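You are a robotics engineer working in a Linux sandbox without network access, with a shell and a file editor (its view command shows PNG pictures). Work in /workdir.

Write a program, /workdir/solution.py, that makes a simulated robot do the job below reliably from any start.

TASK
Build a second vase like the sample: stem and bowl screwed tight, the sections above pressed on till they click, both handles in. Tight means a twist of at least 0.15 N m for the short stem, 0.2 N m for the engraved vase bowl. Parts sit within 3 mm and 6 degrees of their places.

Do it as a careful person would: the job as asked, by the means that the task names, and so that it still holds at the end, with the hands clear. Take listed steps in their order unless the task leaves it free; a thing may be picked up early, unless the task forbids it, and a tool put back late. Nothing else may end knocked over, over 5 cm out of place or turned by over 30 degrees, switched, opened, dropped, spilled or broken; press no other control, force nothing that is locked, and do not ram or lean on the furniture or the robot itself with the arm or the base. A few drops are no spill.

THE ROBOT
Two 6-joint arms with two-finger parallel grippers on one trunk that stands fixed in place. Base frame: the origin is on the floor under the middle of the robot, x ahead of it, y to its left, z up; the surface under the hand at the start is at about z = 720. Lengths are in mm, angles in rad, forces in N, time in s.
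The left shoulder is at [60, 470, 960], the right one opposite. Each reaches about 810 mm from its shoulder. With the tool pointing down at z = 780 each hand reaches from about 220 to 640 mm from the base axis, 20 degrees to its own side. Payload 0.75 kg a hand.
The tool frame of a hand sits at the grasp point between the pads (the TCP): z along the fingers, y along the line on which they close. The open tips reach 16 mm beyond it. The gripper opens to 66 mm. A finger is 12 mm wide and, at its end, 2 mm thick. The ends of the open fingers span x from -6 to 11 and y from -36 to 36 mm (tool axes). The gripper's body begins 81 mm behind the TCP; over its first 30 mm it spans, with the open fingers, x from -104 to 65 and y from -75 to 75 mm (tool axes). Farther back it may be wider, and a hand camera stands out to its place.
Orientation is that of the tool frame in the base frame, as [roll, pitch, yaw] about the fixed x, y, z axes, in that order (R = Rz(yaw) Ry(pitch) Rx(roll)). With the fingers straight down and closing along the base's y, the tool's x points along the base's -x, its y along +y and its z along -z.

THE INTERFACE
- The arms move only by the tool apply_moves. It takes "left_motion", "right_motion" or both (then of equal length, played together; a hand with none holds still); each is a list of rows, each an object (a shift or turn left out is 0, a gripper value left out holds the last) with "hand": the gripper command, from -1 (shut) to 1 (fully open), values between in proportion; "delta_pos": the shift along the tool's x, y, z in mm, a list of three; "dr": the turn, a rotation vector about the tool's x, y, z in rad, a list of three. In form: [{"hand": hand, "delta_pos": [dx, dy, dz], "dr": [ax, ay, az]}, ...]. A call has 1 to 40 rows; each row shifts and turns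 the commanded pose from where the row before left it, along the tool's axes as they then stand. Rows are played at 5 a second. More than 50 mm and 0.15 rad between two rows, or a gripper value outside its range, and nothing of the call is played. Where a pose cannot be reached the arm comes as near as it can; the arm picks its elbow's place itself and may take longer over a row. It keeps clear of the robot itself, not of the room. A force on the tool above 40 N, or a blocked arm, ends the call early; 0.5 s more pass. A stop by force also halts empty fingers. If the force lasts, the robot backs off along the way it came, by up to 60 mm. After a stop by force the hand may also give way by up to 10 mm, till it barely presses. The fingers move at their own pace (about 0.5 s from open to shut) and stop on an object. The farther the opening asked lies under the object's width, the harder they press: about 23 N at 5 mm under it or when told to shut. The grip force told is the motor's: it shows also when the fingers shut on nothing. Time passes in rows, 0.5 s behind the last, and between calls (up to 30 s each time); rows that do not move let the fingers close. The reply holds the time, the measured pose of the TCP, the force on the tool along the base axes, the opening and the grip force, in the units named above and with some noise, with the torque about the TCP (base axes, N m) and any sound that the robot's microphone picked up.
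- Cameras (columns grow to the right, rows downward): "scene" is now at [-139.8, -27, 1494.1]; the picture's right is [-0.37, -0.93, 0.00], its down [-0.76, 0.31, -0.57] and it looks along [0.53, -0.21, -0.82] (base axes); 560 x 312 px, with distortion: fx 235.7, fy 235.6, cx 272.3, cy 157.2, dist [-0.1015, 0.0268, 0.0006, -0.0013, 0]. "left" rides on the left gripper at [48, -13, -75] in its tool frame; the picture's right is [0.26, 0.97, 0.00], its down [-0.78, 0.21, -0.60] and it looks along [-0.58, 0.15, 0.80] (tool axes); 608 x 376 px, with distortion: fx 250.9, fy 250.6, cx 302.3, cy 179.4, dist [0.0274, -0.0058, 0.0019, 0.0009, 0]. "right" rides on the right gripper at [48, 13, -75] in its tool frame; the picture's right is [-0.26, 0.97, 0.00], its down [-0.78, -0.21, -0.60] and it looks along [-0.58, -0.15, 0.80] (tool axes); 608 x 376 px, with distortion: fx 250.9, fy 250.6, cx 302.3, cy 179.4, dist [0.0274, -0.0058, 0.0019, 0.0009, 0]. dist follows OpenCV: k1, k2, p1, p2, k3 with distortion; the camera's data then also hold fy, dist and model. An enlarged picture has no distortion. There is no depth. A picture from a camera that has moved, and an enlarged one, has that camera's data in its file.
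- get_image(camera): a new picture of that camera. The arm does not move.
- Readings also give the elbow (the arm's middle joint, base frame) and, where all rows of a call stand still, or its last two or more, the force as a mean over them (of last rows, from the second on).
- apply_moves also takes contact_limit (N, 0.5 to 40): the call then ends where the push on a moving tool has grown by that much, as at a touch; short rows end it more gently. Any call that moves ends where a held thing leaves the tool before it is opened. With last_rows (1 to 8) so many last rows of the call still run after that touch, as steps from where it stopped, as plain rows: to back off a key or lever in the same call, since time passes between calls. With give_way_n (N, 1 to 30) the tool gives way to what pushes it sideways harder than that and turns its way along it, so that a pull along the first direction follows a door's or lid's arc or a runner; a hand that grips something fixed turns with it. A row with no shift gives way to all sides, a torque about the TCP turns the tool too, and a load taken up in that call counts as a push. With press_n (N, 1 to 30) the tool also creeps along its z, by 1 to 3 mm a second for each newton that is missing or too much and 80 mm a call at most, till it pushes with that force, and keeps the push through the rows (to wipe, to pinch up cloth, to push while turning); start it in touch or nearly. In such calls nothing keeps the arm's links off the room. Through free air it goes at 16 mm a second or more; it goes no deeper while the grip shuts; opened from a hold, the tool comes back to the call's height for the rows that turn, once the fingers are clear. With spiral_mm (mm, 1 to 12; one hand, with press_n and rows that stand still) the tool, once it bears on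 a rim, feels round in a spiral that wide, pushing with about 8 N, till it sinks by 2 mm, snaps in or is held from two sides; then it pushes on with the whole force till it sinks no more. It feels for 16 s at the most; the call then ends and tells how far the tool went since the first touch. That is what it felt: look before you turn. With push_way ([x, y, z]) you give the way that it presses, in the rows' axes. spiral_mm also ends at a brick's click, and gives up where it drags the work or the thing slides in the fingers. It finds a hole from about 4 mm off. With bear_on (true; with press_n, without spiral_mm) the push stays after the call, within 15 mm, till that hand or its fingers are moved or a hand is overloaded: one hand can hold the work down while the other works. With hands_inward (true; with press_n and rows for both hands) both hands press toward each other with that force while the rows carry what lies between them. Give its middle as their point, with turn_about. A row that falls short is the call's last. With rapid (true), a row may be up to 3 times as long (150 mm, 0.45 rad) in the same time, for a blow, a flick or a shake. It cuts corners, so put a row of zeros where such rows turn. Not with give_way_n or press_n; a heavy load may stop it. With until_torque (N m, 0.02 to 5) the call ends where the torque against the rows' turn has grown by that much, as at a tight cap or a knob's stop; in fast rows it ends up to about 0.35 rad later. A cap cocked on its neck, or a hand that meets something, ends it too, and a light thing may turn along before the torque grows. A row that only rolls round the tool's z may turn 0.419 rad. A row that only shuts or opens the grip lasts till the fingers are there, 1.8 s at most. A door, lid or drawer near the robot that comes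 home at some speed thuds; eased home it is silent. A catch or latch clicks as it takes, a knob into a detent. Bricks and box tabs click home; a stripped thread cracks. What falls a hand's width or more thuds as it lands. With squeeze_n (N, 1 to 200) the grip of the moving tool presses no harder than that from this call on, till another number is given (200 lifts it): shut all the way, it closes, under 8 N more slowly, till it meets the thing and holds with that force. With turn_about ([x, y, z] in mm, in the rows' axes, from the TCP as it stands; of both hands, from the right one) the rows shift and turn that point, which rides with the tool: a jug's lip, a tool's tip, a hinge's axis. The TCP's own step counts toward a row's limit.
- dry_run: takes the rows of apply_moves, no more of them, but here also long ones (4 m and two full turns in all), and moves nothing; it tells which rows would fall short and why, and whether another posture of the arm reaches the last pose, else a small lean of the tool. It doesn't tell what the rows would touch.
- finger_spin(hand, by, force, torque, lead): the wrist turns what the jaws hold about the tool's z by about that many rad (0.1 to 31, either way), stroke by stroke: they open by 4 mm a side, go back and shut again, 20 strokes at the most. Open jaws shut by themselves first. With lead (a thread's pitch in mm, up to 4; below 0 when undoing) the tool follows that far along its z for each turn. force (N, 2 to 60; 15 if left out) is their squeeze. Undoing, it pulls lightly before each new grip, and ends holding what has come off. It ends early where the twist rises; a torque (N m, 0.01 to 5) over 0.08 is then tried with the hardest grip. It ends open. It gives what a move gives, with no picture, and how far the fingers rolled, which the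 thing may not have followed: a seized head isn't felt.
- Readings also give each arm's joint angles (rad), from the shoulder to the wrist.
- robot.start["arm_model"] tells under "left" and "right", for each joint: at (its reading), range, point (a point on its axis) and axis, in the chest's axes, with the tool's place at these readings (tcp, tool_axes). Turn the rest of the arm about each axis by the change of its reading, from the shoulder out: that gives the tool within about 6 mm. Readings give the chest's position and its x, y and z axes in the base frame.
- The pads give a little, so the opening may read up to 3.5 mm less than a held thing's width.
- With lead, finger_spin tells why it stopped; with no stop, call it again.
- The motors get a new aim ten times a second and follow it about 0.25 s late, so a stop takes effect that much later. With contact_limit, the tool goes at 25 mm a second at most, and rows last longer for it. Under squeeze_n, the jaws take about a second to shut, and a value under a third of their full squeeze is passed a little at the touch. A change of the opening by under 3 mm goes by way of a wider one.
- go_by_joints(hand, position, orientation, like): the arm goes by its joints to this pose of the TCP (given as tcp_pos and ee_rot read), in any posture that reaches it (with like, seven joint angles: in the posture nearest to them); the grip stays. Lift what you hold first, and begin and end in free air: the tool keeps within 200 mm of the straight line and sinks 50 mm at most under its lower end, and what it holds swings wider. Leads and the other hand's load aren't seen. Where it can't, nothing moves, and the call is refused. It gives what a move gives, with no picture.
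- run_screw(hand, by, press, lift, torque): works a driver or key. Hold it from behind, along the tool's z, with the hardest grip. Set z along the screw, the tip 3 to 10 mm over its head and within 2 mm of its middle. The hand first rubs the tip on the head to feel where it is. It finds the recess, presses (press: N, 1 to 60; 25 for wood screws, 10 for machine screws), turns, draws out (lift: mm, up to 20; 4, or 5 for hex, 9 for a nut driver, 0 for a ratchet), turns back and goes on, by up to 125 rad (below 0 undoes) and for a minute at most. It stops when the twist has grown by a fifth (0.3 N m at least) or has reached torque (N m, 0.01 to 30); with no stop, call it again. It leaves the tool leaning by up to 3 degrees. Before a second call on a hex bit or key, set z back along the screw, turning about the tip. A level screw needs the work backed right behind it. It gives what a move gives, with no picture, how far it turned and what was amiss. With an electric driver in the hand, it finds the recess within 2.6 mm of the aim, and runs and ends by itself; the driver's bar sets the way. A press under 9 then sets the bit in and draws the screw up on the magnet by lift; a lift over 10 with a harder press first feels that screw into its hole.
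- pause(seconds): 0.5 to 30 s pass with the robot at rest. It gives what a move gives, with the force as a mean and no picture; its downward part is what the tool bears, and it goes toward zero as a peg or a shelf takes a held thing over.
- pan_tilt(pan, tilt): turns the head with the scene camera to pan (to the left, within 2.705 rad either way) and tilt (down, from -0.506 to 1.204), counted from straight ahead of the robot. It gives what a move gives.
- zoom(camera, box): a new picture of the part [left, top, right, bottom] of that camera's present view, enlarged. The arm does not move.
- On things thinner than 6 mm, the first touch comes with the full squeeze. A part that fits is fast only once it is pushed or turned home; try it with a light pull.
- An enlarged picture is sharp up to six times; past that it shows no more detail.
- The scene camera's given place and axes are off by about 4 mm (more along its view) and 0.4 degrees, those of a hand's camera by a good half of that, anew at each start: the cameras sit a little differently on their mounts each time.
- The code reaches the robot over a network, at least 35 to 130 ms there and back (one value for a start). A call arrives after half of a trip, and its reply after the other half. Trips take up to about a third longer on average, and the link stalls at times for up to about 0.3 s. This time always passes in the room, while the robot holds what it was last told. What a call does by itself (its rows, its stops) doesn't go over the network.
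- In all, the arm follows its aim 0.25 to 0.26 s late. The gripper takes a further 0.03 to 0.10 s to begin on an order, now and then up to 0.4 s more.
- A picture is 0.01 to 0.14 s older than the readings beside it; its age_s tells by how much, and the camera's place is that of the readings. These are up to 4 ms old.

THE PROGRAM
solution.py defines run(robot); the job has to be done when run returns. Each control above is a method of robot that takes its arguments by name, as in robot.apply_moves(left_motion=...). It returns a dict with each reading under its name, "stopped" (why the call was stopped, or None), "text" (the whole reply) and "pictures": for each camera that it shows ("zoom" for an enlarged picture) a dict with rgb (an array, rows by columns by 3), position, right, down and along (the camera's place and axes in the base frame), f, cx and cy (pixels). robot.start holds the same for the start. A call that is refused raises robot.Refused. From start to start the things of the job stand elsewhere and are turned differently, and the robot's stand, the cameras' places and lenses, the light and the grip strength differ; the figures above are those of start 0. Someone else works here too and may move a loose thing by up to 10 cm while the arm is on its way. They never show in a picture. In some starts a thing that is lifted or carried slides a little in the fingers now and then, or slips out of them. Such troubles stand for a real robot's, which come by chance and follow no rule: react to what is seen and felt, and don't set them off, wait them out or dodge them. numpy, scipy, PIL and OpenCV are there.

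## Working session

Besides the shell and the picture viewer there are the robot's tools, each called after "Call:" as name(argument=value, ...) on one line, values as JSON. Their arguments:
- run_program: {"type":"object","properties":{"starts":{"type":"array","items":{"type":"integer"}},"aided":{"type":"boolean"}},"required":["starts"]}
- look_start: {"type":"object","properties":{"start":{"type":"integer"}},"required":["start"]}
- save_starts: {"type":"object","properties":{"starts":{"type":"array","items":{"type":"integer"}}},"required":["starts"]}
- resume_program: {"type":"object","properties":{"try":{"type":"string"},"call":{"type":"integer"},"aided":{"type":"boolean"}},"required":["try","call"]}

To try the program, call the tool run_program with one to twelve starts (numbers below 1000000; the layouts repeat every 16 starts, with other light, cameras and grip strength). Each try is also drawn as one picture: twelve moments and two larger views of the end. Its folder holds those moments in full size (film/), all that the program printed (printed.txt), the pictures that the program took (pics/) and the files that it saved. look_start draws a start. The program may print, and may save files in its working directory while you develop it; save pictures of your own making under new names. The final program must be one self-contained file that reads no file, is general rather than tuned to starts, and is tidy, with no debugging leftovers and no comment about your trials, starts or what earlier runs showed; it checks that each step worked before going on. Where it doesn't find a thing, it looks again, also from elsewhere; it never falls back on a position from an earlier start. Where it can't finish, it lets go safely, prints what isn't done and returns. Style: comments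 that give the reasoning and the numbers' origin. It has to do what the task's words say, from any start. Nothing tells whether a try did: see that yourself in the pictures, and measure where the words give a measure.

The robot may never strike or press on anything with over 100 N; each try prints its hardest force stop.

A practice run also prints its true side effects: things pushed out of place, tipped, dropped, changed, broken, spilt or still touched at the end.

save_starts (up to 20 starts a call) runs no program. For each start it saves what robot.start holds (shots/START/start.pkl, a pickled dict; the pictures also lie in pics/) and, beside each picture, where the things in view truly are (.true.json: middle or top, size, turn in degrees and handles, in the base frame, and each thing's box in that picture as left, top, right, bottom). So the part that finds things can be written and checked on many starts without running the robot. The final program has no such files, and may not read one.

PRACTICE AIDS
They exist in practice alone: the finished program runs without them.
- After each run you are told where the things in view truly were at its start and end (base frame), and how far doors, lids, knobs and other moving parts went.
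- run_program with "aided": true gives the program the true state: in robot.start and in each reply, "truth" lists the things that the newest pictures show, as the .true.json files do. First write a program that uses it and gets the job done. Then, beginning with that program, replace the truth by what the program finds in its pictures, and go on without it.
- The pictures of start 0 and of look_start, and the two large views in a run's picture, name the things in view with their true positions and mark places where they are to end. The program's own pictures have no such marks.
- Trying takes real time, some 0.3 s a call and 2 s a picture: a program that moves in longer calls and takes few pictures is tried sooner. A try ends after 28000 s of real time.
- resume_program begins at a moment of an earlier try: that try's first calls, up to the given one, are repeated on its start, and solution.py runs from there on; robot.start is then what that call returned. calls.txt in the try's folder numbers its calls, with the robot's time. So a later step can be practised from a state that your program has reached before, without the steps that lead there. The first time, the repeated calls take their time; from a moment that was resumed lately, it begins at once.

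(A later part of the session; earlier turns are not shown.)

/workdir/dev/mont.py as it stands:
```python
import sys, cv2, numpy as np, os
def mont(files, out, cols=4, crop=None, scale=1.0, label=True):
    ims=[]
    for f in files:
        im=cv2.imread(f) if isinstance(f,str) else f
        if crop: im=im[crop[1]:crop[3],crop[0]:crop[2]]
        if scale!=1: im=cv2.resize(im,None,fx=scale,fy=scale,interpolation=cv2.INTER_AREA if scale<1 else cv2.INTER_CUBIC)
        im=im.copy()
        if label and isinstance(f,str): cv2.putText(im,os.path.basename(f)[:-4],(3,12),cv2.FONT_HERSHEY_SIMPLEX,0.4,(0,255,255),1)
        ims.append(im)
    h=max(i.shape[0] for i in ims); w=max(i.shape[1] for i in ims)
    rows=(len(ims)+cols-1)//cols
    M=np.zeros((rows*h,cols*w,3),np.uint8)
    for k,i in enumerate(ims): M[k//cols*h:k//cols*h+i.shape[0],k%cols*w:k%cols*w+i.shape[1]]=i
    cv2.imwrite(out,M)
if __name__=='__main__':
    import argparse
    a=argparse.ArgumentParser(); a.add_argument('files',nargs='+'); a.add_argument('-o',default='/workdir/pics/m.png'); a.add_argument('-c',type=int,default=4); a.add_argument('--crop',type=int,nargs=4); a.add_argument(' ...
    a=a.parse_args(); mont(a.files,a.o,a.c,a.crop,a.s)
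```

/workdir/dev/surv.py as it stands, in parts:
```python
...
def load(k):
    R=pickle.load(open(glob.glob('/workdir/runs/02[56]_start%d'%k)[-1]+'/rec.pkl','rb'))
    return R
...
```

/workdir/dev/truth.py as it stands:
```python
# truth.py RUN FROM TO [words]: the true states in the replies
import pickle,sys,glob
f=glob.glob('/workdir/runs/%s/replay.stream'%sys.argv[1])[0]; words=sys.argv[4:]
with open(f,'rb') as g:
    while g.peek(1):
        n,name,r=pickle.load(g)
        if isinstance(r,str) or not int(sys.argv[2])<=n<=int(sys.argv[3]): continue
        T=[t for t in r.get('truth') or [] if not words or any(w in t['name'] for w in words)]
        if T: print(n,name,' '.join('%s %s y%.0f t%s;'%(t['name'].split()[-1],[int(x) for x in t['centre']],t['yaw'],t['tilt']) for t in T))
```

```bash
cd /workdir; python3 dev/truth.py 031_start1 690 800 handle | cut -c1-250 | head -40; grep -A3 "block match.* z 1[0-9]\|block match.* z 2[0-9]" runs/031_start*/log.txt | grep regard | cut -c1-120; python3 - <<'P'
import json,glob
for k in (0,1,6):
    d=json.load(open(sorted(glob.glob('/workdir/shots/%d/pics/*scene*.true.json'%k))[0])); d=d if isinstance(d,list) else d.get('things',d)
    print([{a:b for a,b in t.items() if a!='box'} for t in d if 'handle' in t['name']])
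P
```

```text
690 apply_moves handle [436, -258, 773] y-94 t1; handle [380, -254, 773] y-94 t1;
691 apply_moves handle [436, -258, 773] y-94 t1; handle [380, -254, 773] y-94 t1;
692 apply_moves handle [436, -258, 773] y-94 t1; handle [380, -254, 773] y-94 t1; block [409, -249, 732] y-4 t0;
693 apply_moves handle [436, -258, 773] y-94 t1; handle [380, -254, 773] y-94 t1; block [409, -249, 732] y-4 t0;
694 zoom handle [436, -258, 773] y-94 t1; handle [380, -254, 773] y-94 t1; block [409, -249, 732] y-4 t0;
695 apply_moves handle [436, -258, 773] y-94 t1; handle [380, -254, 773] y-94 t1; block [409, -249, 732] y-4 t0;
696 apply_moves handle [436, -258, 773] y-94 t1; handle [380, -254, 773] y-94 t1; block [409, -249, 732] y-4 t0;
697 apply_moves handle [436, -258, 773] y-94 t1; handle [380, -254, 773] y-94 t1; block [409, -249, 732] y-4 t0;
698 apply_moves handle [436, -258, 773] y-94 t1; handle [380, -254, 773] y-94 t1; block [409, -249, 732] y-4 t0;
699 apply_moves handle [436, -258, 773] y-94 t1; handle [380, -254, 773] y-94 t1; block [409, -249, 732] y-4 t0;
700 apply_moves handle [436, -258, 773] y-94 t1; handle [380, -254, 773] y-94 t1; block [409, -249, 732] y-4 t0;
701 apply_moves handle [436, -258, 773] y-94 t1; handle [380, -254, 773] y-94 t1; block [409, -249, 732] y-4 t0;
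702 apply_moves handle [436, -258, 773] y-94 t1; handle [380, -254, 773] y-94 t1; block [409, -249, 732] y-4 t0;
703 apply_moves handle [436, -258, 773] y-94 t1; handle [379, -254, 773] y-94 t2; block [409, -249, 732] y-4 t0;
704 apply_moves handle [436, -259, 790] y-94 t2; handle [379, -254, 791] y-94 t2; block [409, -249, 750] y-4 t1;
705 zoom handle [436, -259, 790] y-94 t3; handle [379, -254, 791] y-94 t2; block [409, -249, 750] y-4 t1;
706 apply_moves handle [434, -258, 773] y-94 t1; handle [377, -254, 773] y-94 t1; block [406, -249, 732] y-4 t0;
707 apply_moves handle [434, -258, 773] y-94 t1; handle [378, -254, 773] y-94 t1; block [406, -249, 732] y-4 t0;
708 apply_moves handle [434, -258, 773] y-94 t1; handle [378, -254, 773] y-94 t1; block [406, -249, 732] y-4 t0;
709 apply_moves handle [434, -258, 773] y-94 t1; handle [378, -254, 773] y-94 t1; block [406, -249, 732] y-4 t0;
710 apply_moves handle [434, -258, 773] y-94 t1; handle [378, -254, 773] y-94 t1; block [406, -249, 732] y-4 t0;
711 apply_moves handle [434, -258, 773] y-94 t1; handle [378, -254, 773] y-94 t1; block [406, -249, 732] y-4 t0;
712 zoom handle [434, -258, 773] y-94 t1; handle [378, -254, 773] y-94 t1; block [406, -249, 732] y-4 t0;
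713 zoom handle [434, -258, 773] y-94 t1; handle [378, -254, 773] y-94 t1; block [406, -249, 732] y-4 t0;
714 zoom handle [434, -258, 773] y-94 t1; handle [378, -254, 773] y-94 t1; block [406, -249, 732] y-4 t0;
715 zoom handle [434, -258, 773] y-94 t1; handle [378, -254, 773] y-94 t1; block [406, -249, 732] y-4 t0;
716 zoom handle [434, -258, 773] y-94 t1; handle [378, -254, 773] y-94 t1; block [406, -249, 732] y-4 t0;
717 zoom handle [434, -258, 773] y-94 t1; handle [378, -254, 773] y-94 t1; block [406, -249, 732] y-4 t0;
718 apply_moves handle [434, -258, 773] y-94 t1; handle [378, -254, 773] y-94 t1; block [406, -249, 732] y-4 t0;
719 zoom handle [434, -258, 773] y-94 t1; handle [378, -254, 773] y-94 t1; block [406, -249, 732] y-4 t0;
720 apply_moves handle [434, -258, 773] y-94 t1; handle [378, -254, 773] y-94 t1; block [406, -249, 732] y-4 t0;
721 apply_moves handle [434, -258, 773] y-94 t1; handle [378, -254, 773] y-94 t1; block [406, -249, 732] y-4 t0;
722 apply_moves handle [434, -258, 773] y-94 t1; handle [378, -254, 773] y-94 t1; block [406, -249, 732] y-4 t0;
723 apply_moves handle [434, -258, 773] y-94 t1; handle [378, -254, 773] y-94 t1; block [406, -249, 732] y-4 t0;
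724 apply_moves handle [434, -258, 773] y-94 t1; handle [378, -254, 773] y-94 t1; block [406, -249, 732] y-4 t0;
725 apply_moves handle [434, -258, 773] y-94 t1; handle [378, -254, 773] y-94 t1; block [406, -249, 732] y-4 t0;
726 apply_moves handle [434, -258, 773] y-94 t1; handle [378, -254, 773] y-94 t1; block [406, -249, 732] y-4 t0;
727 apply_moves handle [433, -258, 791] y-94 t2; handle [378, -254, 773] y-93 t1; block [406, -249, 732] y-3 t0;
728 zoom handle [433, -258, 791] y-94 t2; handle [378, -254, 773] y-93 t1; block [406, -249, 732] y-3 t0;
729 apply_moves handle [358, -19, 836] y-111 t4; handle [378, -254, 773] y-93 t1; block [406, -249, 732] y-3 t0;
runs/031_start0/log.txt- 754 1574       regard 0.97 [-1.51  0.09  1.61] [ 0.8 -3.8 -1.1]
runs/031_start0/log.txt- 844 1758       regard 0.95 [3.13 0.39 4.44] [ 0.1 -2.7  0.4]
runs/031_start1/log.txt- 732 1440       regard 0.96 [-0.81  0.03  0.32] [ 0.1 -2.9  0. ]
runs/031_start11/log.txt- 602 1200       regard 0.79 [-0.72  0.61  0.41] [-0.1 -1.7 -0.2]
runs/031_start11/log.txt- 871 1696       regard 0.81 [ 0.81  0.65 -1.28] [-1.   2.  -1.6]
runs/031_start14/log.txt- 620 1178       regard 0.87 [-1.54 -0.96  1.79] [ 1.3 -4.   1.3]
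runs/031_start14/log.txt- 710 1359       regard 0.89 [-1.32 -0.84  0.52] [ 0.2 -2.8  0.6]
runs/031_start2/log.txt- 614 1149       regard 0.95 [-0.9   0.23  0.52] [-0.3 -1.  -1.1]
runs/031_start2/log.txt- 764 1441       regard 0.93 [-0.56  0.56 -0.66] [ 0.4 -1.5 -1. ]
runs/031_start6/log.txt- 602 1219       regard 0.82 [-0.36 -0.91  0.7 ] [ 0.6 -1.3 -0.6]
runs/031_start6/log.txt- 755 1512       regard 0.78 [-2.62  0.67  5.01] [ 0.4 -6.2  0.3]
runs/031_start7/log.txt- 606 1154       regard 0.96 [ 2.12 -0.46  3.57] [ 0.9 -3.  -1.4]
runs/031_start7/log.txt- 666 1283       regard 0.92 [-0.98 -0.42  0.41] [ 1.2 -2.2 -0.9]
runs/031_start8/log.txt- 955 1927       regard 0.89 [-2.05 -0.49  1.7 ] [ 0.7 -5.2 -0.2]
[{'name': 'scroll handle', 'centre': [519.0, -257.0, 773.0], 'size': [36.0, 10.0, 82.0], 'yaw': -98.0, 'tilt': 1, 'foot_top_z': [732.0, 814.0]}, {'name': 'scroll handle', 'centre': [464.0, -249.0, 773.0], 'size': [36.0, 10.0, 82.0], 'yaw': -98.0, 'tilt': 1, 'foot_top_z': [732.0, 814.0]}, {'name': 'handle block', 'centre': [493.0, -246.0, 732.0], 'size': [100.0, 50.0, 24.0], 'yaw': -8.0, 'tilt': 0, 'foot_top_z': [720.0, 744.0]}]
[{'name': 'scroll handle', 'centre': [436.0, -258.0, 773.0], 'size': [36.0, 10.0, 82.0], 'yaw': -94.0, 'tilt': 1, 'foot_top_z': [732.0, 814.0]}, {'name': 'scroll handle', 'centre': [380.0, -254.0, 773.0], 'size': [36.0, 10.0, 82.0], 'yaw': -94.0, 'tilt': 1, 'foot_top_z': [732.0, 814.0]}, {'name': 'handle block', 'centre': [409.0, -249.0, 732.0], 'size': [100.0, 50.0, 24.0], 'yaw': -4.0, 'tilt': 0, 'foot_top_z': [720.0, 744.0]}]
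[{'name': 'scroll handle', 'centre': [322.0, -221.0, 773.0], 'size': [36.0, 10.0, 82.0], 'yaw': -76.0, 'tilt': 1, 'foot_top_z': [732.0, 814.0]}, {'name': 'scroll handle', 'centre': [267.0, -235.0, 773.0], 'size': [36.0, 10.0, 82.0], 'yaw': -76.0, 'tilt': 1, 'foot_top_z': [732.0, 814.0]}, {'name': 'handle block', 'centre': [293.0, -221.0, 732.0], 'size': [100.0, 50.0, 24.0], 'yaw': 14.0, 'tilt': 0, 'foot_top_z': [720.0, 744.0]}]
```

```bash
cd /workdir; ls runs/031_start1/pics | wc -l; OV=/tmp/ov python3 dev/replay.py 031_start1 14 15 own | tail -3; ls /tmp/ov | head -30; python3 dev/mont.py /tmp/ov/0778*.jpg /tmp/ov/0787*.jpg /tmp/ov/0811*.jpg /tmp/ov/0929*.jpg -c 2
```

```text
460
952 add_handle (2,) Trouble: the fingers stopped at 0 mm instead of 7
Not done: put in the second handle; put the block back; check the vase
 953 1834 END real 27 cpu 27
0762_observe.jpg
0763_observe.jpg
0778_pin_down.jpg
0787_pin_down.jpg
0798_pin_down.jpg
0799_pin_down.jpg
0800_pin_down.jpg
0802_pin_down.jpg
0811_pin_down.jpg
0820_pin_down.jpg
0821_pin_down.jpg
0822_pin_down.jpg
0824_pin_down.jpg
0832_pin_down.jpg
0841_pin_down.jpg
0842_pin_down.jpg
0843_pin_down.jpg
0845_pin_down.jpg
0853_pin_down.jpg
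0862_pin_down.jpg
0863_pin_down.jpg
0864_pin_down.jpg
0866_pin_down.jpg
0875_pin_down.jpg
0884_pin_down.jpg
0885_pin_down.jpg
0886_pin_down.jpg
0888_pin_down.jpg
0897_pin_down.jpg
0906_pin_down.jpg
```

View /workdir/pics/m.png

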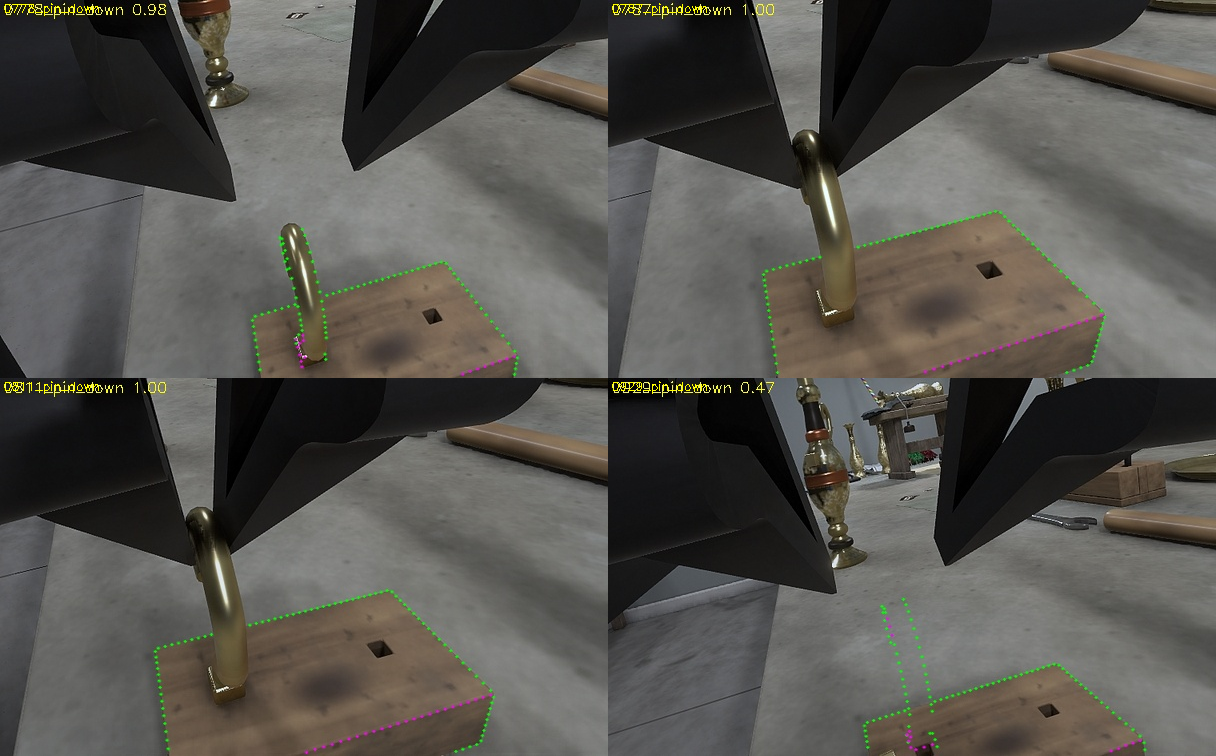

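```bash
cd /workdir; for s in 0 1 2 5 8 11 12; do echo "== $s"; grep -B4 "something is in the way" runs/031_start$s/log.txt | grep -v "^--\|TROUBLE" | sed 's/observe.*part/obs part/; s/vase \[.*rel/rel/' | cut -c1-150; done
```

```text
== 0
 847 1761     obs part 243:0.92 slid [ 0.8 -0.  -1.3] rel [-0.27 -0.25] z 167.3 tilt 2.9
 854 1775       settle 7 calls [-0.18 -0.25 -2.23] [ 0.2 -0.2 -0.1] elbow 0.79
 856 1775     obs part 248:0.90 slid [-0.1  0.  -0.1] rel [-0.06  0.12] z 160.2 tilt 0.4
 860 1780       lower 15.9 [-0.33  0.29 10.36] F [2.8 5.5 1.1]
== 1
 209  506     obs part 419:0.85 slid [-0.2 -0.   0.3] rel [-2.13  1.81] z 53.5 tilt 1.0
 212  511       settle 3 calls [ 0.34 -0.19 -2.07] [-0.3 -0.1 -0. ] elbow 1.03
 214  511     obs part 412:0.84 slid [ 0. -0. -0.] rel [-0.36  0.2 ] z 47.5 tilt 0.4
 218  517       lower 12.1 [0.29 1.91 7.55] F [-2.  -3.6  2.2]
 224  523     obs part 437:0.85 slid [-0.2 -0.   0.4] rel [0.16 0.3 ] z 54.7 tilt 0.1
 227  529       settle 3 calls [ 0.09  0.51 -1.71] [-0.   0.1 -0.1] elbow 1.03
 229  529     obs part 427:0.86 slid [-0. -0. -0.] rel [-0.36 -0.45] z 47.6 tilt 0.2
 233  534       lower 12.2 [0.51 1.31 6.92] F [-1.9 -5.   3.3]
== 2
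 617 1151     obs part 245:0.92 slid [-0.2 -0.2 -0.3] rel [-3.25 -1.22] z 168.2 tilt 0.5
 636 1180       settle 19 calls [-0.08 -0.29 -1.78] [-0.1 -0.  -0.1] elbow 1.24
 638 1180     obs part 251:0.88 slid [0.1 0.  0.2] rel [-0.26  0.19] z 159.7 tilt 0.2
 642 1187       lower 15.4 [ 0.27  1.46 10.01] F [-0.2  0.3  4.3]
 772 1450     obs part 249:0.91 slid [ 0.3 -0.   0.5] rel [-0.35 -0.57] z 157.6 tilt 0.3
 781 1466       settle 9 calls [ 0.06  0.   -2.41] [0.  0.  0.2] elbow 1.08
 783 1466     obs part 242:0.91 slid [-0.1 -0.1 -0.4] rel [0.02 0.28] z 161.1 tilt 0.3
 788 1473       lower 16.8 [ 0.99  1.93 10.32] F [ 0.5 -0.2  5.5]
 795 1483     obs part 241:0.93 slid [ 0.9  0.2 -0.2] rel [ 0.36 -1.02] z 168.4 tilt 3.1
 810 1509       settle 15 calls [-0.07 -0.28 -1.19] [-0.3  0.5 -0.1] elbow 1.15
 812 1509     obs part 249:0.92 slid [ 0.1 -0.1  0.4] rel [0.2  0.16] z 159.1 tilt 0.3
 816 1515       lower 14.8 [-0.08  1.51 10.43] F [-0.9 -0.7  5.7]
== 5
 145  344     obs part 384:0.84 slid [ 0.  -0.4  0. ] rel [ 0.24 -3.9 ] z 54.5 tilt 1.6
 158  364       settle 13 calls [-0.37 -0.07 -1.81] [-0.   0.4 -0.1] elbow 1.56
 160  364     obs part 365:0.84 slid [ 0. -0. -0.] rel [0.04 0.65] z 46.7 tilt 0.4
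 164  369       lower 11.3 [-0.5   0.48  7.71] F [-2.3  4.5 11.3]
== 8
 648 1269     obs part 246:0.79 slid [-0.8  0.1  1.9] rel [-0.97 -1.51] z 255.6 tilt 1.4
 658 1287       settle 10 calls [-0.24  0.32 -1.65] [-0.1  0.1  0.1] elbow 1.11
 660 1287     obs part 249:0.76 slid [ 0.   0.1 -0.1] rel [ 0.39 -0.11] z 254.0 tilt 0.4
 664 1293       lower 9.5 [-1.32  1.87  5.07] F [ 2.3 -3.7  3.5]
== 11
 638 1255     obs part 236:0.87 slid [-0.1 -0.  -0.1] rel [ 0.5  -0.56] z 159.4 tilt 0.2
 641 1262       settle 3 calls [-0.2  -0.04 -1.09] [ 0.1 -0.2 -0.1] elbow 0.79
 643 1262     obs part 237:0.86 slid [ 0.1  0.  -0. ] rel [-0.11 -0.03] z 158.9 tilt 0.3
 647 1269       lower 14.6 [-0.48 -0.17 10.23] F [2.  6.2 3.2]
 654 1281     obs part 227:0.88 slid [-0.1 -0.2  1.4] rel [-0.42  0.28] z 165.8 tilt 0.5
 670 1308       settle 16 calls [-0.1  -0.2  -1.16] [ 0.2 -0.1  0.1] elbow 0.78
 672 1308     obs part 235:0.89 slid [ 0.3 -0.  -0.1] rel [-0.36  0.19] z 159.4 tilt 0.5
 675 1314       lower 15.1 [-0.38  0.1  12.31] F [1.8 5.4 1. ]
 682 1326     obs part 218:0.91 slid [ 0.5 -0.1  0. ] rel [-0.46 -0.47] z 169.7 tilt 1.0
 687 1334       settle 5 calls [-0.12 -0.01 -1.91] [ 0.1  0.1 -0.1] elbow 0.79
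 689 1334     obs part 234:0.88 slid [-0.  -0.  -0.1] rel [0.38 0.18] z 160.5 tilt 0.2
 693 1342       lower 16.2 [-0.67 -0.25 10.92] F [3.2 5.6 2.8]
 700 1354     obs part 221:0.89 slid [-0.  -0.1  1.9] rel [-0.08 -0.05] z 166.7 tilt 0.8
 713 1375       settle 13 calls [ 0.09  0.26 -2.14] [ 0.3  0.1 -0.2] elbow 0.78
 715 1375     obs part 235:0.87 slid [ 0.2 -0.  -0.2] rel [-0.14  0.22] z 160.4 tilt 0.4
 719 1382       lower 16.1 [-0.68 -0.11 10.47] F [1.9 6.3 1.4]
== 12
 624 1212     obs part 213:0.54 slid [ 0.1 -0.2 -0.4] rel [ 0.4  -1.16] z 232.2 tilt 0.5
 625 1214       settle 1 calls [ 0.19  0.12 -2.47] [-0.5 -0.4 -0.1] elbow 1.49
 627 1214     obs part 202:0.60 slid [-0.4  0.3  0.5] rel [-0.24  0.51] z 232.7 tilt 1.8
 630 1219       lower 10.2 [-0.52  1.25  7.06] F [ 0.2 -0.1  2.4]
 642 1232     obs part 248:0.63 slid [-0.5 -0.2  1. ] rel [0.44 0.75] z 230.5 tilt 0.6
 645 1237       settle 3 calls [ 0.35  0.32 -2.36] [-0.1 -0.  -0. ] elbow 1.47
 647 1237     obs part 223:0.54 slid [ 0.2  0.1 -0.1] rel [-0.46 -0.35] z 232.6 tilt 0.5
 650 1242       lower 10.1 [-0.33  1.48  6.94] F [-0.1 -1.5  2.4]
 656 1247     obs part 198:0.57 slid [ 0.8 -0.2 -0.9] rel [ 0.05 -2.12] z 242.5 tilt 2.0
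 660 1254       settle 4 calls [ 0.07 -0.48 -1.67] [-0.2  0.3  0.1] elbow 1.53
 662 1254     obs part 214:0.55 slid [-0.1 -0.2 -0.1] rel [0.39 0.48] z 231.7 tilt 0.9
 665 1259       lower 9.2 [-0.19  1.32  6.71] F [ 0.2 -1.3  4.2]
 671 1266     obs part 190:0.61 slid [ 0.9 -0.5 -2. ] rel [ 1.05 -2.68] z 240.5 tilt 2.1
 674 1272       settle 3 calls [-0.41 -0.16 -2.25] [0.2 0.1 0.1] elbow 1.37
 676 1272     obs part 208:0.55 slid [ 0.1  0.1 -0.2] rel [ 0.03 -0.1 ] z 232.3 tilt 0.6
 679 1277       lower 9.8 [-0.99  0.92  7.1 ] F [ 1.3 -0.4  3.6]
 685 1284     obs part 216:0.54 slid [ 1.7 -0.7 -2.7] rel [ 1.69 -3.7 ] z 239.4 tilt 0.6
 693 1297       settle 8 calls [ 0.15 -0.34 -1.64] [-0.1  0.5 -0.2] elbow 1.14
 695 1297     obs part 236:0.58 slid [ 0.3 -0.7 -0.9] rel [ 0.44 -0.42] z 231.9 tilt 2.0
 698 1302       lower 9.4 [-0.65  0.87  7.04] F [0.6 1.6 4.6]
```

```bash
cd /workdir; ls; wc -l src/*.py; cat dev/build.sh; ls runs | tail -15
```

```text
__pycache__
dev
pics
runs
shots
solution.py
src
start0
    96 src/a_geom.py
   209 src/b_shapes.py
    97 src/c_parts.py
   382 src/d_vision.py
   515 src/e_arm.py
   301 src/f_cell.py
   259 src/g_plan.py
   500 src/h_job.py
  2359 total
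#!/bin/bash
# build.sh [extra files]: concatenates the sources and the given files into solution.py
cd /workdir; cat src/[a-z]_*.py "$@" > solution.py; python3 -m py_compile solution.py && wc -l solution.py
030_start7
030_start8
030_start9
031_start0
031_start1
031_start11
031_start12
031_start14
031_start15
031_start2
031_start3
031_start5
031_start6
031_start7
031_start8
```

```bash
cd /workdir; cat src/h_job.py
```

```text
# ---------------------------------------------------------------- the job

# A thread: its pitch, how far above the seat it catches, the fingertips' height on the part (just over a ledge that
# takes the push) and their gap there, the twist asked, and the push for the last stroke. Only the foot's friction on
# the table holds against the twist, with about 0.016 N m for each newton of push.
Thread = collections.namedtuple('Thread', 'pitch catch tips gap twist push')
THREADS = {'stem': Thread(1.25, 3.9, 23.0, 23.0, 0.15, 19), 'bowl': Thread(1.5, 4.6, 51.2, 52.0, 0.2, 26)}
STROKE = 5.4        # rad; the wrist rolls 3.05 either way


class Job(Planner):
    """The steps of the job. Each can be begun again after a trouble."""

    def __init__(self, robot):
        super().__init__(robot)
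        self.site = None            # where the vase is to be built
        self.block_home = None      # where the handles' block stood, if it had to be moved

    # -- taking things and standing them down

    def holder(self, name):
        return next((arm for arm in self.arms.values() if name in self.things and arm.held is self.things[name]), None)

    def seize(self, name, grasp, source, place=np.eye(4)):
        """Looks at a thing from just above, and brings the open fingers down round it, or round its piece at a place."""
        arm, thing = grasp.arm, self.things[source]
        if arm.held is not None:
            raise Trouble(f'the {arm.hand} hand is not free')
        poses = approach(name, thing.pose @ place, grasp.tool)
        self.go(arm, poses[2], poses[:2], opening=grasp.grip.opening)
        middle = apply(thing.pose @ place, UP * PARTS[name].height / 2)
        if not self.confirm(source, [self.look(arm.hand, middle, PARTS[name].bound + 14)]):
            raise Trouble(f'the {source} is not where it was')
        grip, over, _ = approach(name, thing.pose @ place, grasp.tool)
        if arm.settle(over, (PAD, 0, TIP), 1.0) > 2.5:
            raise Trouble(f'the hand does not come to rest over the {name}')
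        arm.lower(arm.tool[2, 3] - grip[2, 3], 10, steer=0.2)

    def take(self, name, grasp):
        self.seize(name, grasp, name)
        self.vacated += self.things[name].posts()
        grasp.arm.close_on(self.things[name], grasp.grip.gap)
        grasp.arm.rise(18)

    def regard(self, arm):
        """Finds anew how the load sits in the fingers: it may have slid, or swung about the line between the pads."""
        thing, fits = arm.held, [(0.45, arm.held.pose)]     # right fits match by over 0.65, wrong ones by about 0.4
        view = self.look(arm.hand, thing.middle, thing.shape.bound + 14)
        for angle in (0, 0.2, -0.2, 0.4, -0.4, 0.65, -0.65, 0.9, -0.9):
            guess = Thing(thing.pieces, twist(np.r_[0, 0, 0, arm.tool[:3, 1] * angle], apply(arm.tool, [PAD, 0, 10])) @ thing.pose)
            match, motion = track(view, guess.bodies(), guess.middle, 6)
            fits.append((match - 0.05 * abs(angle), motion @ guess.pose))
            if match > 0.65:
                break
        arm.carry(max(fits, key=lambda pair: pair[0])[1])

    def release(self, arm):
        """Takes the load off the joints, opens the fingers and draws them back."""
        arm.press(0)
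        arm.let_go(arm.gap + 20)
        arm.back_off()

    def put(self, name, goals):
        """Stands what a hand holds on the table, at the easiest of the goals."""
        arm, thing = self.holder(name), self.things[name]
        cost, goal = self.best_goal(name, arm, inverse(arm.hold), goals)
        if cost == math.inf:
            raise Trouble(f'there is no place for the {name}')
        T = goal @ inverse(arm.hold)
        self.go(arm, shifted(T, UP * 45), [T])
        self.regard(arm)
        arm.glide(shifted(goal @ inverse(arm.hold), UP * 3), 6)
        arm.touch_down()
        self.release(arm)
        thing.stand(TABLE)

    def move(self, name, goals):
        """Moves a thing to one of the goals. False if neither arm can."""
        self.retrieve(name)
        if self.holder(name) is None:
            grasp = self.plan(name, self.grasps(name, self.things[name].pose, self.posts(name)), goals)
            if grasp.arm is None:
                return False
            self.take(name, grasp)
        self.put(name, goals)
        return True

    def set_aside(self, name, reserved=()):
        return self.move(name, self.resting_places(name, reserved))

    def make_room(self, name):
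        """If no hand gets at a part, sets aside the neighbour that is in the way."""
        if self.holder(name) is not None or self.easiest(name, self.posts(name)) < math.inf:
            return
        place = self.things[name].place
        loose = [other for other in ORDER[1:] if other in self.things and other != name and not self.things[other].fallen]
        for other in sorted(loose, key=lambda other: norm(self.things[other].place - place))[:3]:
            if self.easiest(name, self.posts(name, other)) < math.inf and self.set_aside(other, [(*place[:2], 75, TABLE + 50)]):
                return
        raise Trouble(f'no hand gets at the {name}')

    def hand_over(self, name):
        """Passes a part that one hand holds from the side or the bottom to the other hand, which takes it from its top."""
        giver, grip = self.holder(name), GRIPS[name]
        taker, thing = giver.other, giver.held
        self.regard(giver)
        cost, T, tool = self.meeting(name, giver, giver.hold, giver.gap, *self.onward(name, taker))
        if cost == math.inf:
            raise Trouble(f'the hands cannot meet at the {name}')
        self.park(taker)
        self.go(giver, T)
        self.regard(giver)
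        if not taker.travel(taker.reach(thing.pose @ tool @ frame([0, 0, -75])), self.posts(), opening=grip.opening):
            raise Trouble(f'the {taker.hand} arm finds no way')
        error = np.eye(4)       # takes the giver's idea of a pose to the taker's
        for reach, back in ((20, 30), (5, 0)):
            seen = Thing(thing.pieces + [(fingers(giver.gap), inverse(giver.hold))], error @ thing.pose)
            match, motion = track(self.look(taker.hand, seen.middle, thing.shape.bound + 14 + reach), seen.bodies(), seen.middle, reach)
            if match < 0.45:
                raise Trouble(f'the {taker.hand} camera does not show the {name} in the other hand')
            error = motion @ error
            for _ in range(3):      # friction leaves the hand a millimetre or two off each time
                if norm((error @ thing.pose @ tool @ frame([0, 0, -back]) - taker.tool)[:3, 3]) > 1.5:
                    taker.glide(error @ thing.pose @ tool @ frame([0, 0, -back]), 4)
        thing.pose = error @ thing.pose
        taker.close_on(Thing(thing.pieces, thing.pose), grip.gap)
        self.things[name] = taker.held
        giver.let_go(giver.gap + 20)
        giver.back_off(70)
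        self.park(giver)
        self.regard(taker)

    def retrieve(self, name):
        """If a part has fallen over, gets it into a hand in such a way that it can be stood up."""
        if self.holder(name) is None and self.things[name].fallen:
            self.make_room(name)
            self.take(name, self.pickup(name))
        if self.holder(name) is not None and self.holder(name).askew:
            self.hand_over(name)

    def prepare(self):
        """Brings the foot to the building site, and sets aside what the growing vase would hide from the hands."""
        self.site = self.choose_site()
        for name in ORDER[1:]:
            if self.on_site(name, self.site):
                self.make_room(name)
                self.set_aside(name, self.tower(self.site, 'mouth'))
        if norm(self.site - self.vase.place) > 10:
            self.make_room('foot')
            if not self.move('foot', all_round(frame(self.site))):
                raise Trouble('the foot cannot be brought to its place')
        for count, name in enumerate(ORDER[2:], 2):
            posts, tower = self.posts(*ORDER[:count + 1]), self.tower(self.vase.place, name)
            if self.easiest(name, posts + tower) > self.easiest(name, posts) + 1.5:
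                self.set_aside(name, tower)

    def fetch(self, name):
        """Takes a section so that it can be put on the vase; by way of a resting place if it would be awkward."""
        self.retrieve(name)
        arm = self.holder(name)
        if arm is not None:
            if self.best_goal(name, arm, inverse(arm.hold), self.seats(name))[0] < 2 * AWKWARD:
                return
            self.set_aside(name)
        for relay in (True, False):
            self.make_room(name)
            grasp = self.plan(name, self.grasps(name, self.things[name].pose, self.posts(name)), self.seats(name))
            if grasp.cost < AWKWARD or not (relay and self.set_aside(name)):
                break
        if grasp.arm is None:
            raise Trouble(f'no hand can bring the {name}')
        self.take(name, grasp)

    # -- putting parts on the vase

    def observe(self, arm, joint, first=False):
        """Fits the vase and the part at a joint to pictures from the working hand and, from the side, the other one.

        The part is the hand's load, or else the top section. Both come out as the working hand sees them, so the
        error of its readings drops out. `joint` is a point on the vase. Returns the part's pose.
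        """
        vase, P = self.vase, apply(self.vase.pose, joint)
        own, side = self.look(arm.hand, P + 12 * UP, 46), self.look(arm.other.hand, P + 15 * UP, 55)
        axis = apply(vase.pose, UP * joint[2])
        vase.pose = upright(vase.pose, axis)
        load = [] if arm.held is None else arm.held.bodies()
        hand, others = [Body(fingers(arm.gap), arm.tool)] + load, self.scenery('foot')
        side.pose = shifted(side.pose, -drift(side, hand if first else hand + vase.bodies(), hand + vase.bodies() + others, P, 14))
        for view, reach in ((side, 10), (own, 7), (side, 4)) * first:
            vase.pose = shifted(vase.pose, drift(view, vase.bodies(), vase.bodies() + hand + others, P, reach))
        below = Mover(axis, 3 if first or not load else 0.7, (0.008, 0.008, 0.1 if first else 0.02))
        bodies = vase.bodies(below)
        part = load[0] if load else max(bodies, key=lambda body: body.pose[2, 3])
        part.mover = Mover(apply(arm.tool, [PAD, 0, 10]), 2, 0.04) if load else Mover(part.pose[:3, 3], 3, (0.01, 0.01, 0.1))
        scene = bodies + hand + others
        counts = fit([(own, None), (side, Mover(P, 3, 0.008))], scene, (3.5, 2.5, 1.5, 1, 0.7, 0.5))
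        if min(share(counts[:len(bodies)]), share(counts[scene.index(part)])) < 0.5:
            raise Trouble('the pictures do not show the vase and its part where they should be')
        vase.pose = below.motion @ vase.pose
        if load:
            arm.carry(part.mover.motion @ part.pose)
        return part.mover.motion @ part.pose

    def come_over(self, arm, T, then, joint):
        """Takes the hand to the pose T near the vase, and the other one to where it sees a joint and is not in the way."""
        self.go(arm, T, then)
        if not self.watch(arm.other, apply(self.vase.pose, joint) + 15 * UP, arm.reach([T, *then])):
            raise Trouble(f'the {arm.other.hand} camera gets no view of the vase')

    def insert(self, arm, goal, depth, rest, outward=0.0):
        """Lowers the hand's load to `rest` mm over its goal (a pose on the vase). It engages from `depth` mm up."""
        joint = goal[:3, 3] + UP * depth / 2

        def over(height, out=0.0):
            return self.vase.pose @ goal @ frame([out, 0, height]) @ inverse(arm.hold)

        def error():
            return apply(inverse(self.vase.pose @ goal), arm.held.place)

        self.come_over(arm, over(depth + 22, outward), [over(depth + 12), over(0)], joint)
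        self.regard(arm)
        arm.glide(over(depth + 12), 6)
        self.observe(arm, joint, first=True)
        within = 0.45 if outward else 0.7       # a peg has 0.45 mm of play a side; chamfers lead a section in from 1.2 mm
        for _ in range(5):
            arm.settle(over(depth + 2.2), arm.hold[:3, 3], 0.8 * within)
            self.observe(arm, joint)
            if norm(error()[:2]) < within and error()[2] > depth + 0.3:
                self.heard = ''
                return arm.lower(error()[2] - rest, 2.5)
        raise Trouble('the part does not come to rest over its place')

    def attach(self, arm, name, goal, highest):
        """Checks that the load has come down on its goal, and leaves it there as a piece of the vase."""
        try:
            self.observe(arm, goal[:3, 3])
        except Trouble:
            if 'snap' not in self.heard:
                raise
        found = inverse(self.vase.pose @ goal) @ arm.held.pose
        if found[2, 3] > highest or norm(swing(found[:3, 2], UP)) > 0.1:
            raise Trouble(f'the {name} stands {found[2, 3]:.1f} mm over its seat')
        turn = heading(found[:3, 0]) * (name != 'handle')
        self.vase.pieces.append((self.things.pop(name).shape, goal @ frame(UP * found[2, 3] * (name in THREADS), rot(UP * turn))))
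        self.release(arm)

    def click(self, arm):
        """Presses the load down harder and harder. Sections snap in at 9 to 12 N; one step more closes the joint."""
        for force in range(6, 24, 3):
            clicked = 'snap' in self.heard
            arm.press(force)
            if clicked:
                return

    def add(self, name):
        """Puts a section on the vase: the bead lies loose, threads are set on their first turn, the rest is clicked home."""
        if self.piece(name) is not None:
            return
        if name == 'bead' and self.holder(name) is None and norm(self.site - self.vase.place) > 25:
            self.prepare()      # someone has moved the foot
        self.fetch(name)
        arm = self.holder(name)
        goal = inverse(self.vase.pose) @ self.best_goal(name, arm, inverse(arm.hold), self.seats(name))[1]
        depth = max(place[2, 3] + shape.height for shape, place in self.vase.pieces) - SEATS[name]
        if name == 'bead' or name in THREADS:
            rest = THREADS[name].catch if name in THREADS else 0.0
            self.insert(arm, goal, depth, rest - 0.5)
            return self.attach(arm, name, goal, rest + 1.5)
        self.insert(arm, goal, depth, 1.5)
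        self.click(arm)
        self.attach(arm, name, goal, 2.0 if 'snap' in self.heard else 0.4)

    def grip_top(self, name, tips, gap, roll, squeeze=FULL):
        """Grips the top section from above with the left hand, the wrist rolled to an angle. Returns its height over its seat."""
        arm, joint, pose = self.left, UP * SEATS[name], self.vase.pose @ self.piece(name)

        def over(height, turn=roll):
            P = apply(pose, UP * (tips + height))
            return facing(P, heading(P - arm.chain.shoulder), 0, turn) @ frame([-PAD, 0, -TIP])

        first = norm(arm.tool[:3, 3] - over(10)[:3, 3]) > 15
        if first:
            arm.let_go(gap + 20)
            self.come_over(arm, over(30), [over(0, roll * part) for part in (1, 0.5, 0, -0.5, -1)], joint)
            arm.glide(over(16))
        else:
            arm.roll(roll - rotvec(over(0, 0)[:3, :3].T @ arm.tool[:3, :3])[2])
        pose = self.observe(arm, joint, first)
        arm.settle(over(7), (PAD, 0, TIP), 0.8)
        arm.lower(arm.tool[2, 3] - over(0)[2, 3], 8)
        height = apply(inverse(self.vase.pose), pose[:3, 3])[2] - SEATS[name]
        self.vase.pose = shifted(self.vase.pose, pose[:3, 3] - apply(self.vase.pose, joint + UP * height))
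        arm.close_on(self.vase, gap, squeeze)
        return height

    def leave_top(self, level):
        """Lets go of the vase, which stands on the table at a level, and lifts the fingers off the top section's grip."""
        self.left.press(0)
        self.left.let_go(self.left.gap + 20)
        self.vase.stand(level)
        self.left.rise(10)

    def screw(self, name):
        """Screws a section down, stroke by stroke, till the wrist feels the twist that the task asks."""
        arm, thread, idle = self.left, THREADS[name], []
        for stroke in range(9):
            height = self.grip_top(name, thread.tips, thread.gap, -STROKE / 2)
            level, last, twists = self.vase.place[2], stroke >= 3, []        # both threads run for just over three turns
            # The wrist's own friction and the running thread show in the reading too.
            wanted = 1.15 * thread.twist + np.clip(np.median(idle or [0.1]), 0.06, 0.14)
            arm.press(thread.push + 3 * min(stroke - 3, 3) if last else 12, 4)
            count = 6 if last else 3
            while len(twists) < count and not (len(twists) > 1 and last and min(twists[-2:]) > wanted - 0.02
                                               and np.mean(twists[-2:]) > wanted):
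                arm.orbit(STROKE / count, thread.pitch * STROKE / count / (2 * math.pi))
                twists.append(arm.torque[2])
            idle += twists * (not last)
            tight = last and np.mean(twists[-2:]) > wanted
            self.leave_top(level)
            height = np.clip(height, 0, thread.catch) - thread.pitch * STROKE / (2 * math.pi)
            self.piece(name)[2, 3] = SEATS[name] + (0 if tight else max(height, 0))
            if tight and height < 1.0:
                return arm.rise(30)
        raise Trouble(f'the {name} does not get tight')

    def lug_error(self):
        """How far the vase is turned from where it is thought to be, by its lugs and handles as the right camera sees them."""
        vase, P = self.vase, apply(self.vase.pose, UP * (SEATS['shoulder'] + 35))
        view = self.look('right', P, 70)
        view.pose = shifted(view.pose, -drift(view, vase.bodies(), vase.bodies(), P, 12))
        fits = []
        for angle in np.arange(-15, 16) * 0.2:
            mover, bodies = Mover(P, 2, (0.01, 0.01, 0.1)), []
            for shape, place in vase.pieces:
                bodies.append(Body(shape, vase.pose @ frame(R=rot(UP * angle)) @ place, mover, shape.fold in (1, 2)))
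            fits.append((share(fit([(view, None)], bodies, (3, 1.5, 1))) - 0.01 * abs(angle), angle + mover.x[5]))
        return max(fits)[1]

    def turn_vase(self, angle):
        """Turns the vase by its mouth; clockwise, so that the foot's friction tightens the threads.

        The grip is light, so that the mouth can tilt in it: a firm one may lever a click joint open.
        """
        arm, grip = self.left, GRIPS['mouth']
        self.grip_top('mouth', grip.height - grip.depth, grip.gap, -angle / 2, squeeze=7)
        level, self.heard = self.vase.place[2], ''
        arm.orbit(angle)
        if 'pop' in self.heard:     # the top has turned alone: its petals are set right, and it is clicked home again
            arm.orbit(-wrap(self.lug_error(), math.pi / 4))
            arm.close_on(self.vase, grip.gap)
            self.click(arm)
        self.leave_top(level)
        arm.rise(20)
        self.vase.pose = self.vase.pose @ frame(R=rot(UP * self.lug_error()))

    def free_socket(self, arm):
        """The free socket that needs the least clockwise turn of the vase to face an arm, and that turn."""
        taken, choices = [place for shape, place in self.vase.pieces if shape is HANDLE], []
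        for socket in (self.piece('shoulder') @ socket for socket in SOCKETS):
            if all(norm((socket - place)[:3, 3]) > 20 for place in taken):
                angle = heading((self.vase.pose @ socket)[:3, 0]) - heading(arm.chain.shoulder - self.vase.place)
                choices.append((socket, (angle + 0.4) % (2 * math.pi) - 0.4))
        return min(choices, key=lambda choice: choice[1])

    def add_handle(self, count):
        """Stands a handle in a free socket, which is first turned toward the arm that will bring it."""
        if sum(shape is HANDLE for shape, _ in self.vase.pieces) == count:
            return
        if self.holder('handle') is None:
            if 'handle' in self.things:
                self.make_room('handle')
            grasp = self.pickup('handle') if 'handle' in self.things else None
            for _ in range(3):
                socket, angle = self.free_socket(self.right if grasp is None else grasp.arm.other)
                if angle > 0.3:
                    self.turn_vase(min(angle, STROKE))
            if grasp is None:
                self.fetch_handle([(0.0, self.vase.pose @ socket)])
            else:
                self.take('handle', grasp)
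        self.retrieve('handle')
        arm = self.holder('handle')
        socket = self.free_socket(arm)[0]
        self.insert(arm, socket, PEG, 0.3, outward=45)
        self.attach(arm, 'handle', socket, 2.0)

    def fetch_handle(self, goals):
        """Takes the handle that is easiest to get at from the block, which is moved first if the hand has no room."""
        for may_move in (True, False):
            block, choices = self.things['block'], []
            for piece in block.pieces[1:] if self.holder('block') is None else []:
                rest = Thing([other for other in block.pieces if other is not piece], block.pose)
                grasps = self.grasps('handle', block.pose @ piece[1], self.posts('block') + rest.posts())
                choices.append((self.plan('handle', grasps, goals), piece))
            grasp, piece = min(choices, key=lambda choice: choice[0].cost, default=(NO_GRASP, None))
            if grasp.arm is not None:
                return self.draw_handle(grasp, piece)
            self.block_home = block.pose if self.block_home is None else self.block_home
            if not (may_move and self.set_aside('block')):
                break
        raise Trouble('the hand gets at no handle')

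    def draw_handle(self, grasp, piece):
        """Draws a handle out of the block, and checks that the light block does not hang on its peg."""
        arm, block, lift = grasp.arm, self.things['block'], PEG + 6
        self.seize('handle', grasp, 'block', piece[1])
        arm.close_on(Thing([(HANDLE, np.eye(4))], block.pose @ piece[1]), grasp.grip.gap)
        gripped, rest = arm.tool, [other for other in block.pieces if other is not piece]
        arm.rise(lift, 3)
        view, others = self.look(arm.hand, block.middle, BLOCK.bound + 14), self.scenery('block') + arm.held.bodies(drawn=False)
        stays, hangs = (pin_down(view, Thing(rest, shifted(block.pose, UP * height)), others) for height in (0, lift))
        if stays < max(hangs, 0.15):
            arm.glide(gripped, 3)
            self.release(arm)
            raise Trouble('the block comes up with the handle')
        block.pieces, self.things['handle'] = rest, arm.held

    def return_block(self):
        home = self.block_home
        if home is not None:
            goals = [(math.hypot(x, y) / 5, shifted(home, [x, y, 0])) for x in range(-16, 17, 8) for y in range(-16, 17, 8)]
            if not self.move('block', goals):
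                raise Trouble('the block cannot be put back')
            self.block_home = None

    def inspect(self):
        """With the hands clear, checks from the head that every piece of the vase shows in its place."""
        for arm in self.arms.values():
            self.park(arm)
        vase = self.vase
        view = self.look('scene', vase.place + UP * 145, 150)
        if not self.confirm('foot', [view]):
            raise Trouble('the vase is not where it was built')

    # -- troubles

    def recover(self, keep):
        """Frees the hands from what they were at, and looks at the whole table again.

        keep: loads with which the step goes on without that look. Others are stood down; a handle cannot stand.
        """
        for arm in sorted(self.arms.values(), key=lambda arm: arm.held is not None):
            thing = arm.held
            standing = thing is not None and not arm.askew and thing.place[2] < TABLE + 6
            if standing or thing is None and arm.shut:
                arm.let_go(arm.gap + 20)
            if standing:
                thing.stand(TABLE)
            with contextlib.suppress(Trouble):
                if arm.held is None and arm.clearance(arm.q, self.posts()) < 20:
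                    arm.back_off()
                elif arm.held is not None and arm.room(arm.q, self.posts()) < 10:
                    arm.rise(22)
        load = next((name for name in self.things if self.holder(name) is not None), None)
        if load is None or load not in (*keep, 'handle') and self.set_aside(load):
            self.review()

    def persist(self, step, *arguments):
        """Does a step; after a trouble it looks again and tries anew, each time a little differently."""
        for attempt in range(9):
            self.whim = 0.25 * max(attempt - 1, 0)
            try:
                if attempt:
                    self.recover(keep=arguments if attempt % 3 else ())
                return step(*arguments)
            except (Trouble, self.robot.Refused) as trouble:
                print(f'Trouble: {trouble}')
        raise Trouble('it fails again and again')

    def give_up(self):
        """Stands down what the hands still hold and takes them out of the way."""
        for name in list(self.things):
            with contextlib.suppress(Trouble, self.robot.Refused):
                if self.holder(name) is not None:
                    self.set_aside(name)
        for arm in self.arms.values():
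            with contextlib.suppress(Trouble, self.robot.Refused):
                self.park(arm)

    def steps(self):
        steps = [('find the kit', self.survey), ('prepare the site', self.prepare)]
        for name in ORDER[1:]:
            steps += [(f'put on the {name}', self.add, name)] + [(f'screw the {name} tight', self.screw, name)] * (name in THREADS)
        return steps + [('put in the first handle', self.add_handle, 1), ('put in the second handle', self.add_handle, 2),
                        ('put the block back', self.return_block), ('check the vase', self.inspect)]


def run(robot):
    job = Job(robot)
    steps = job.steps()
    for k, (_, *step) in enumerate(steps):
        try:
            job.persist(*step)
        except Trouble:
            job.give_up()
            print('Not done: ' + '; '.join(what for what, *_ in steps[k:]))
            return
    print('The vase is built.')
```

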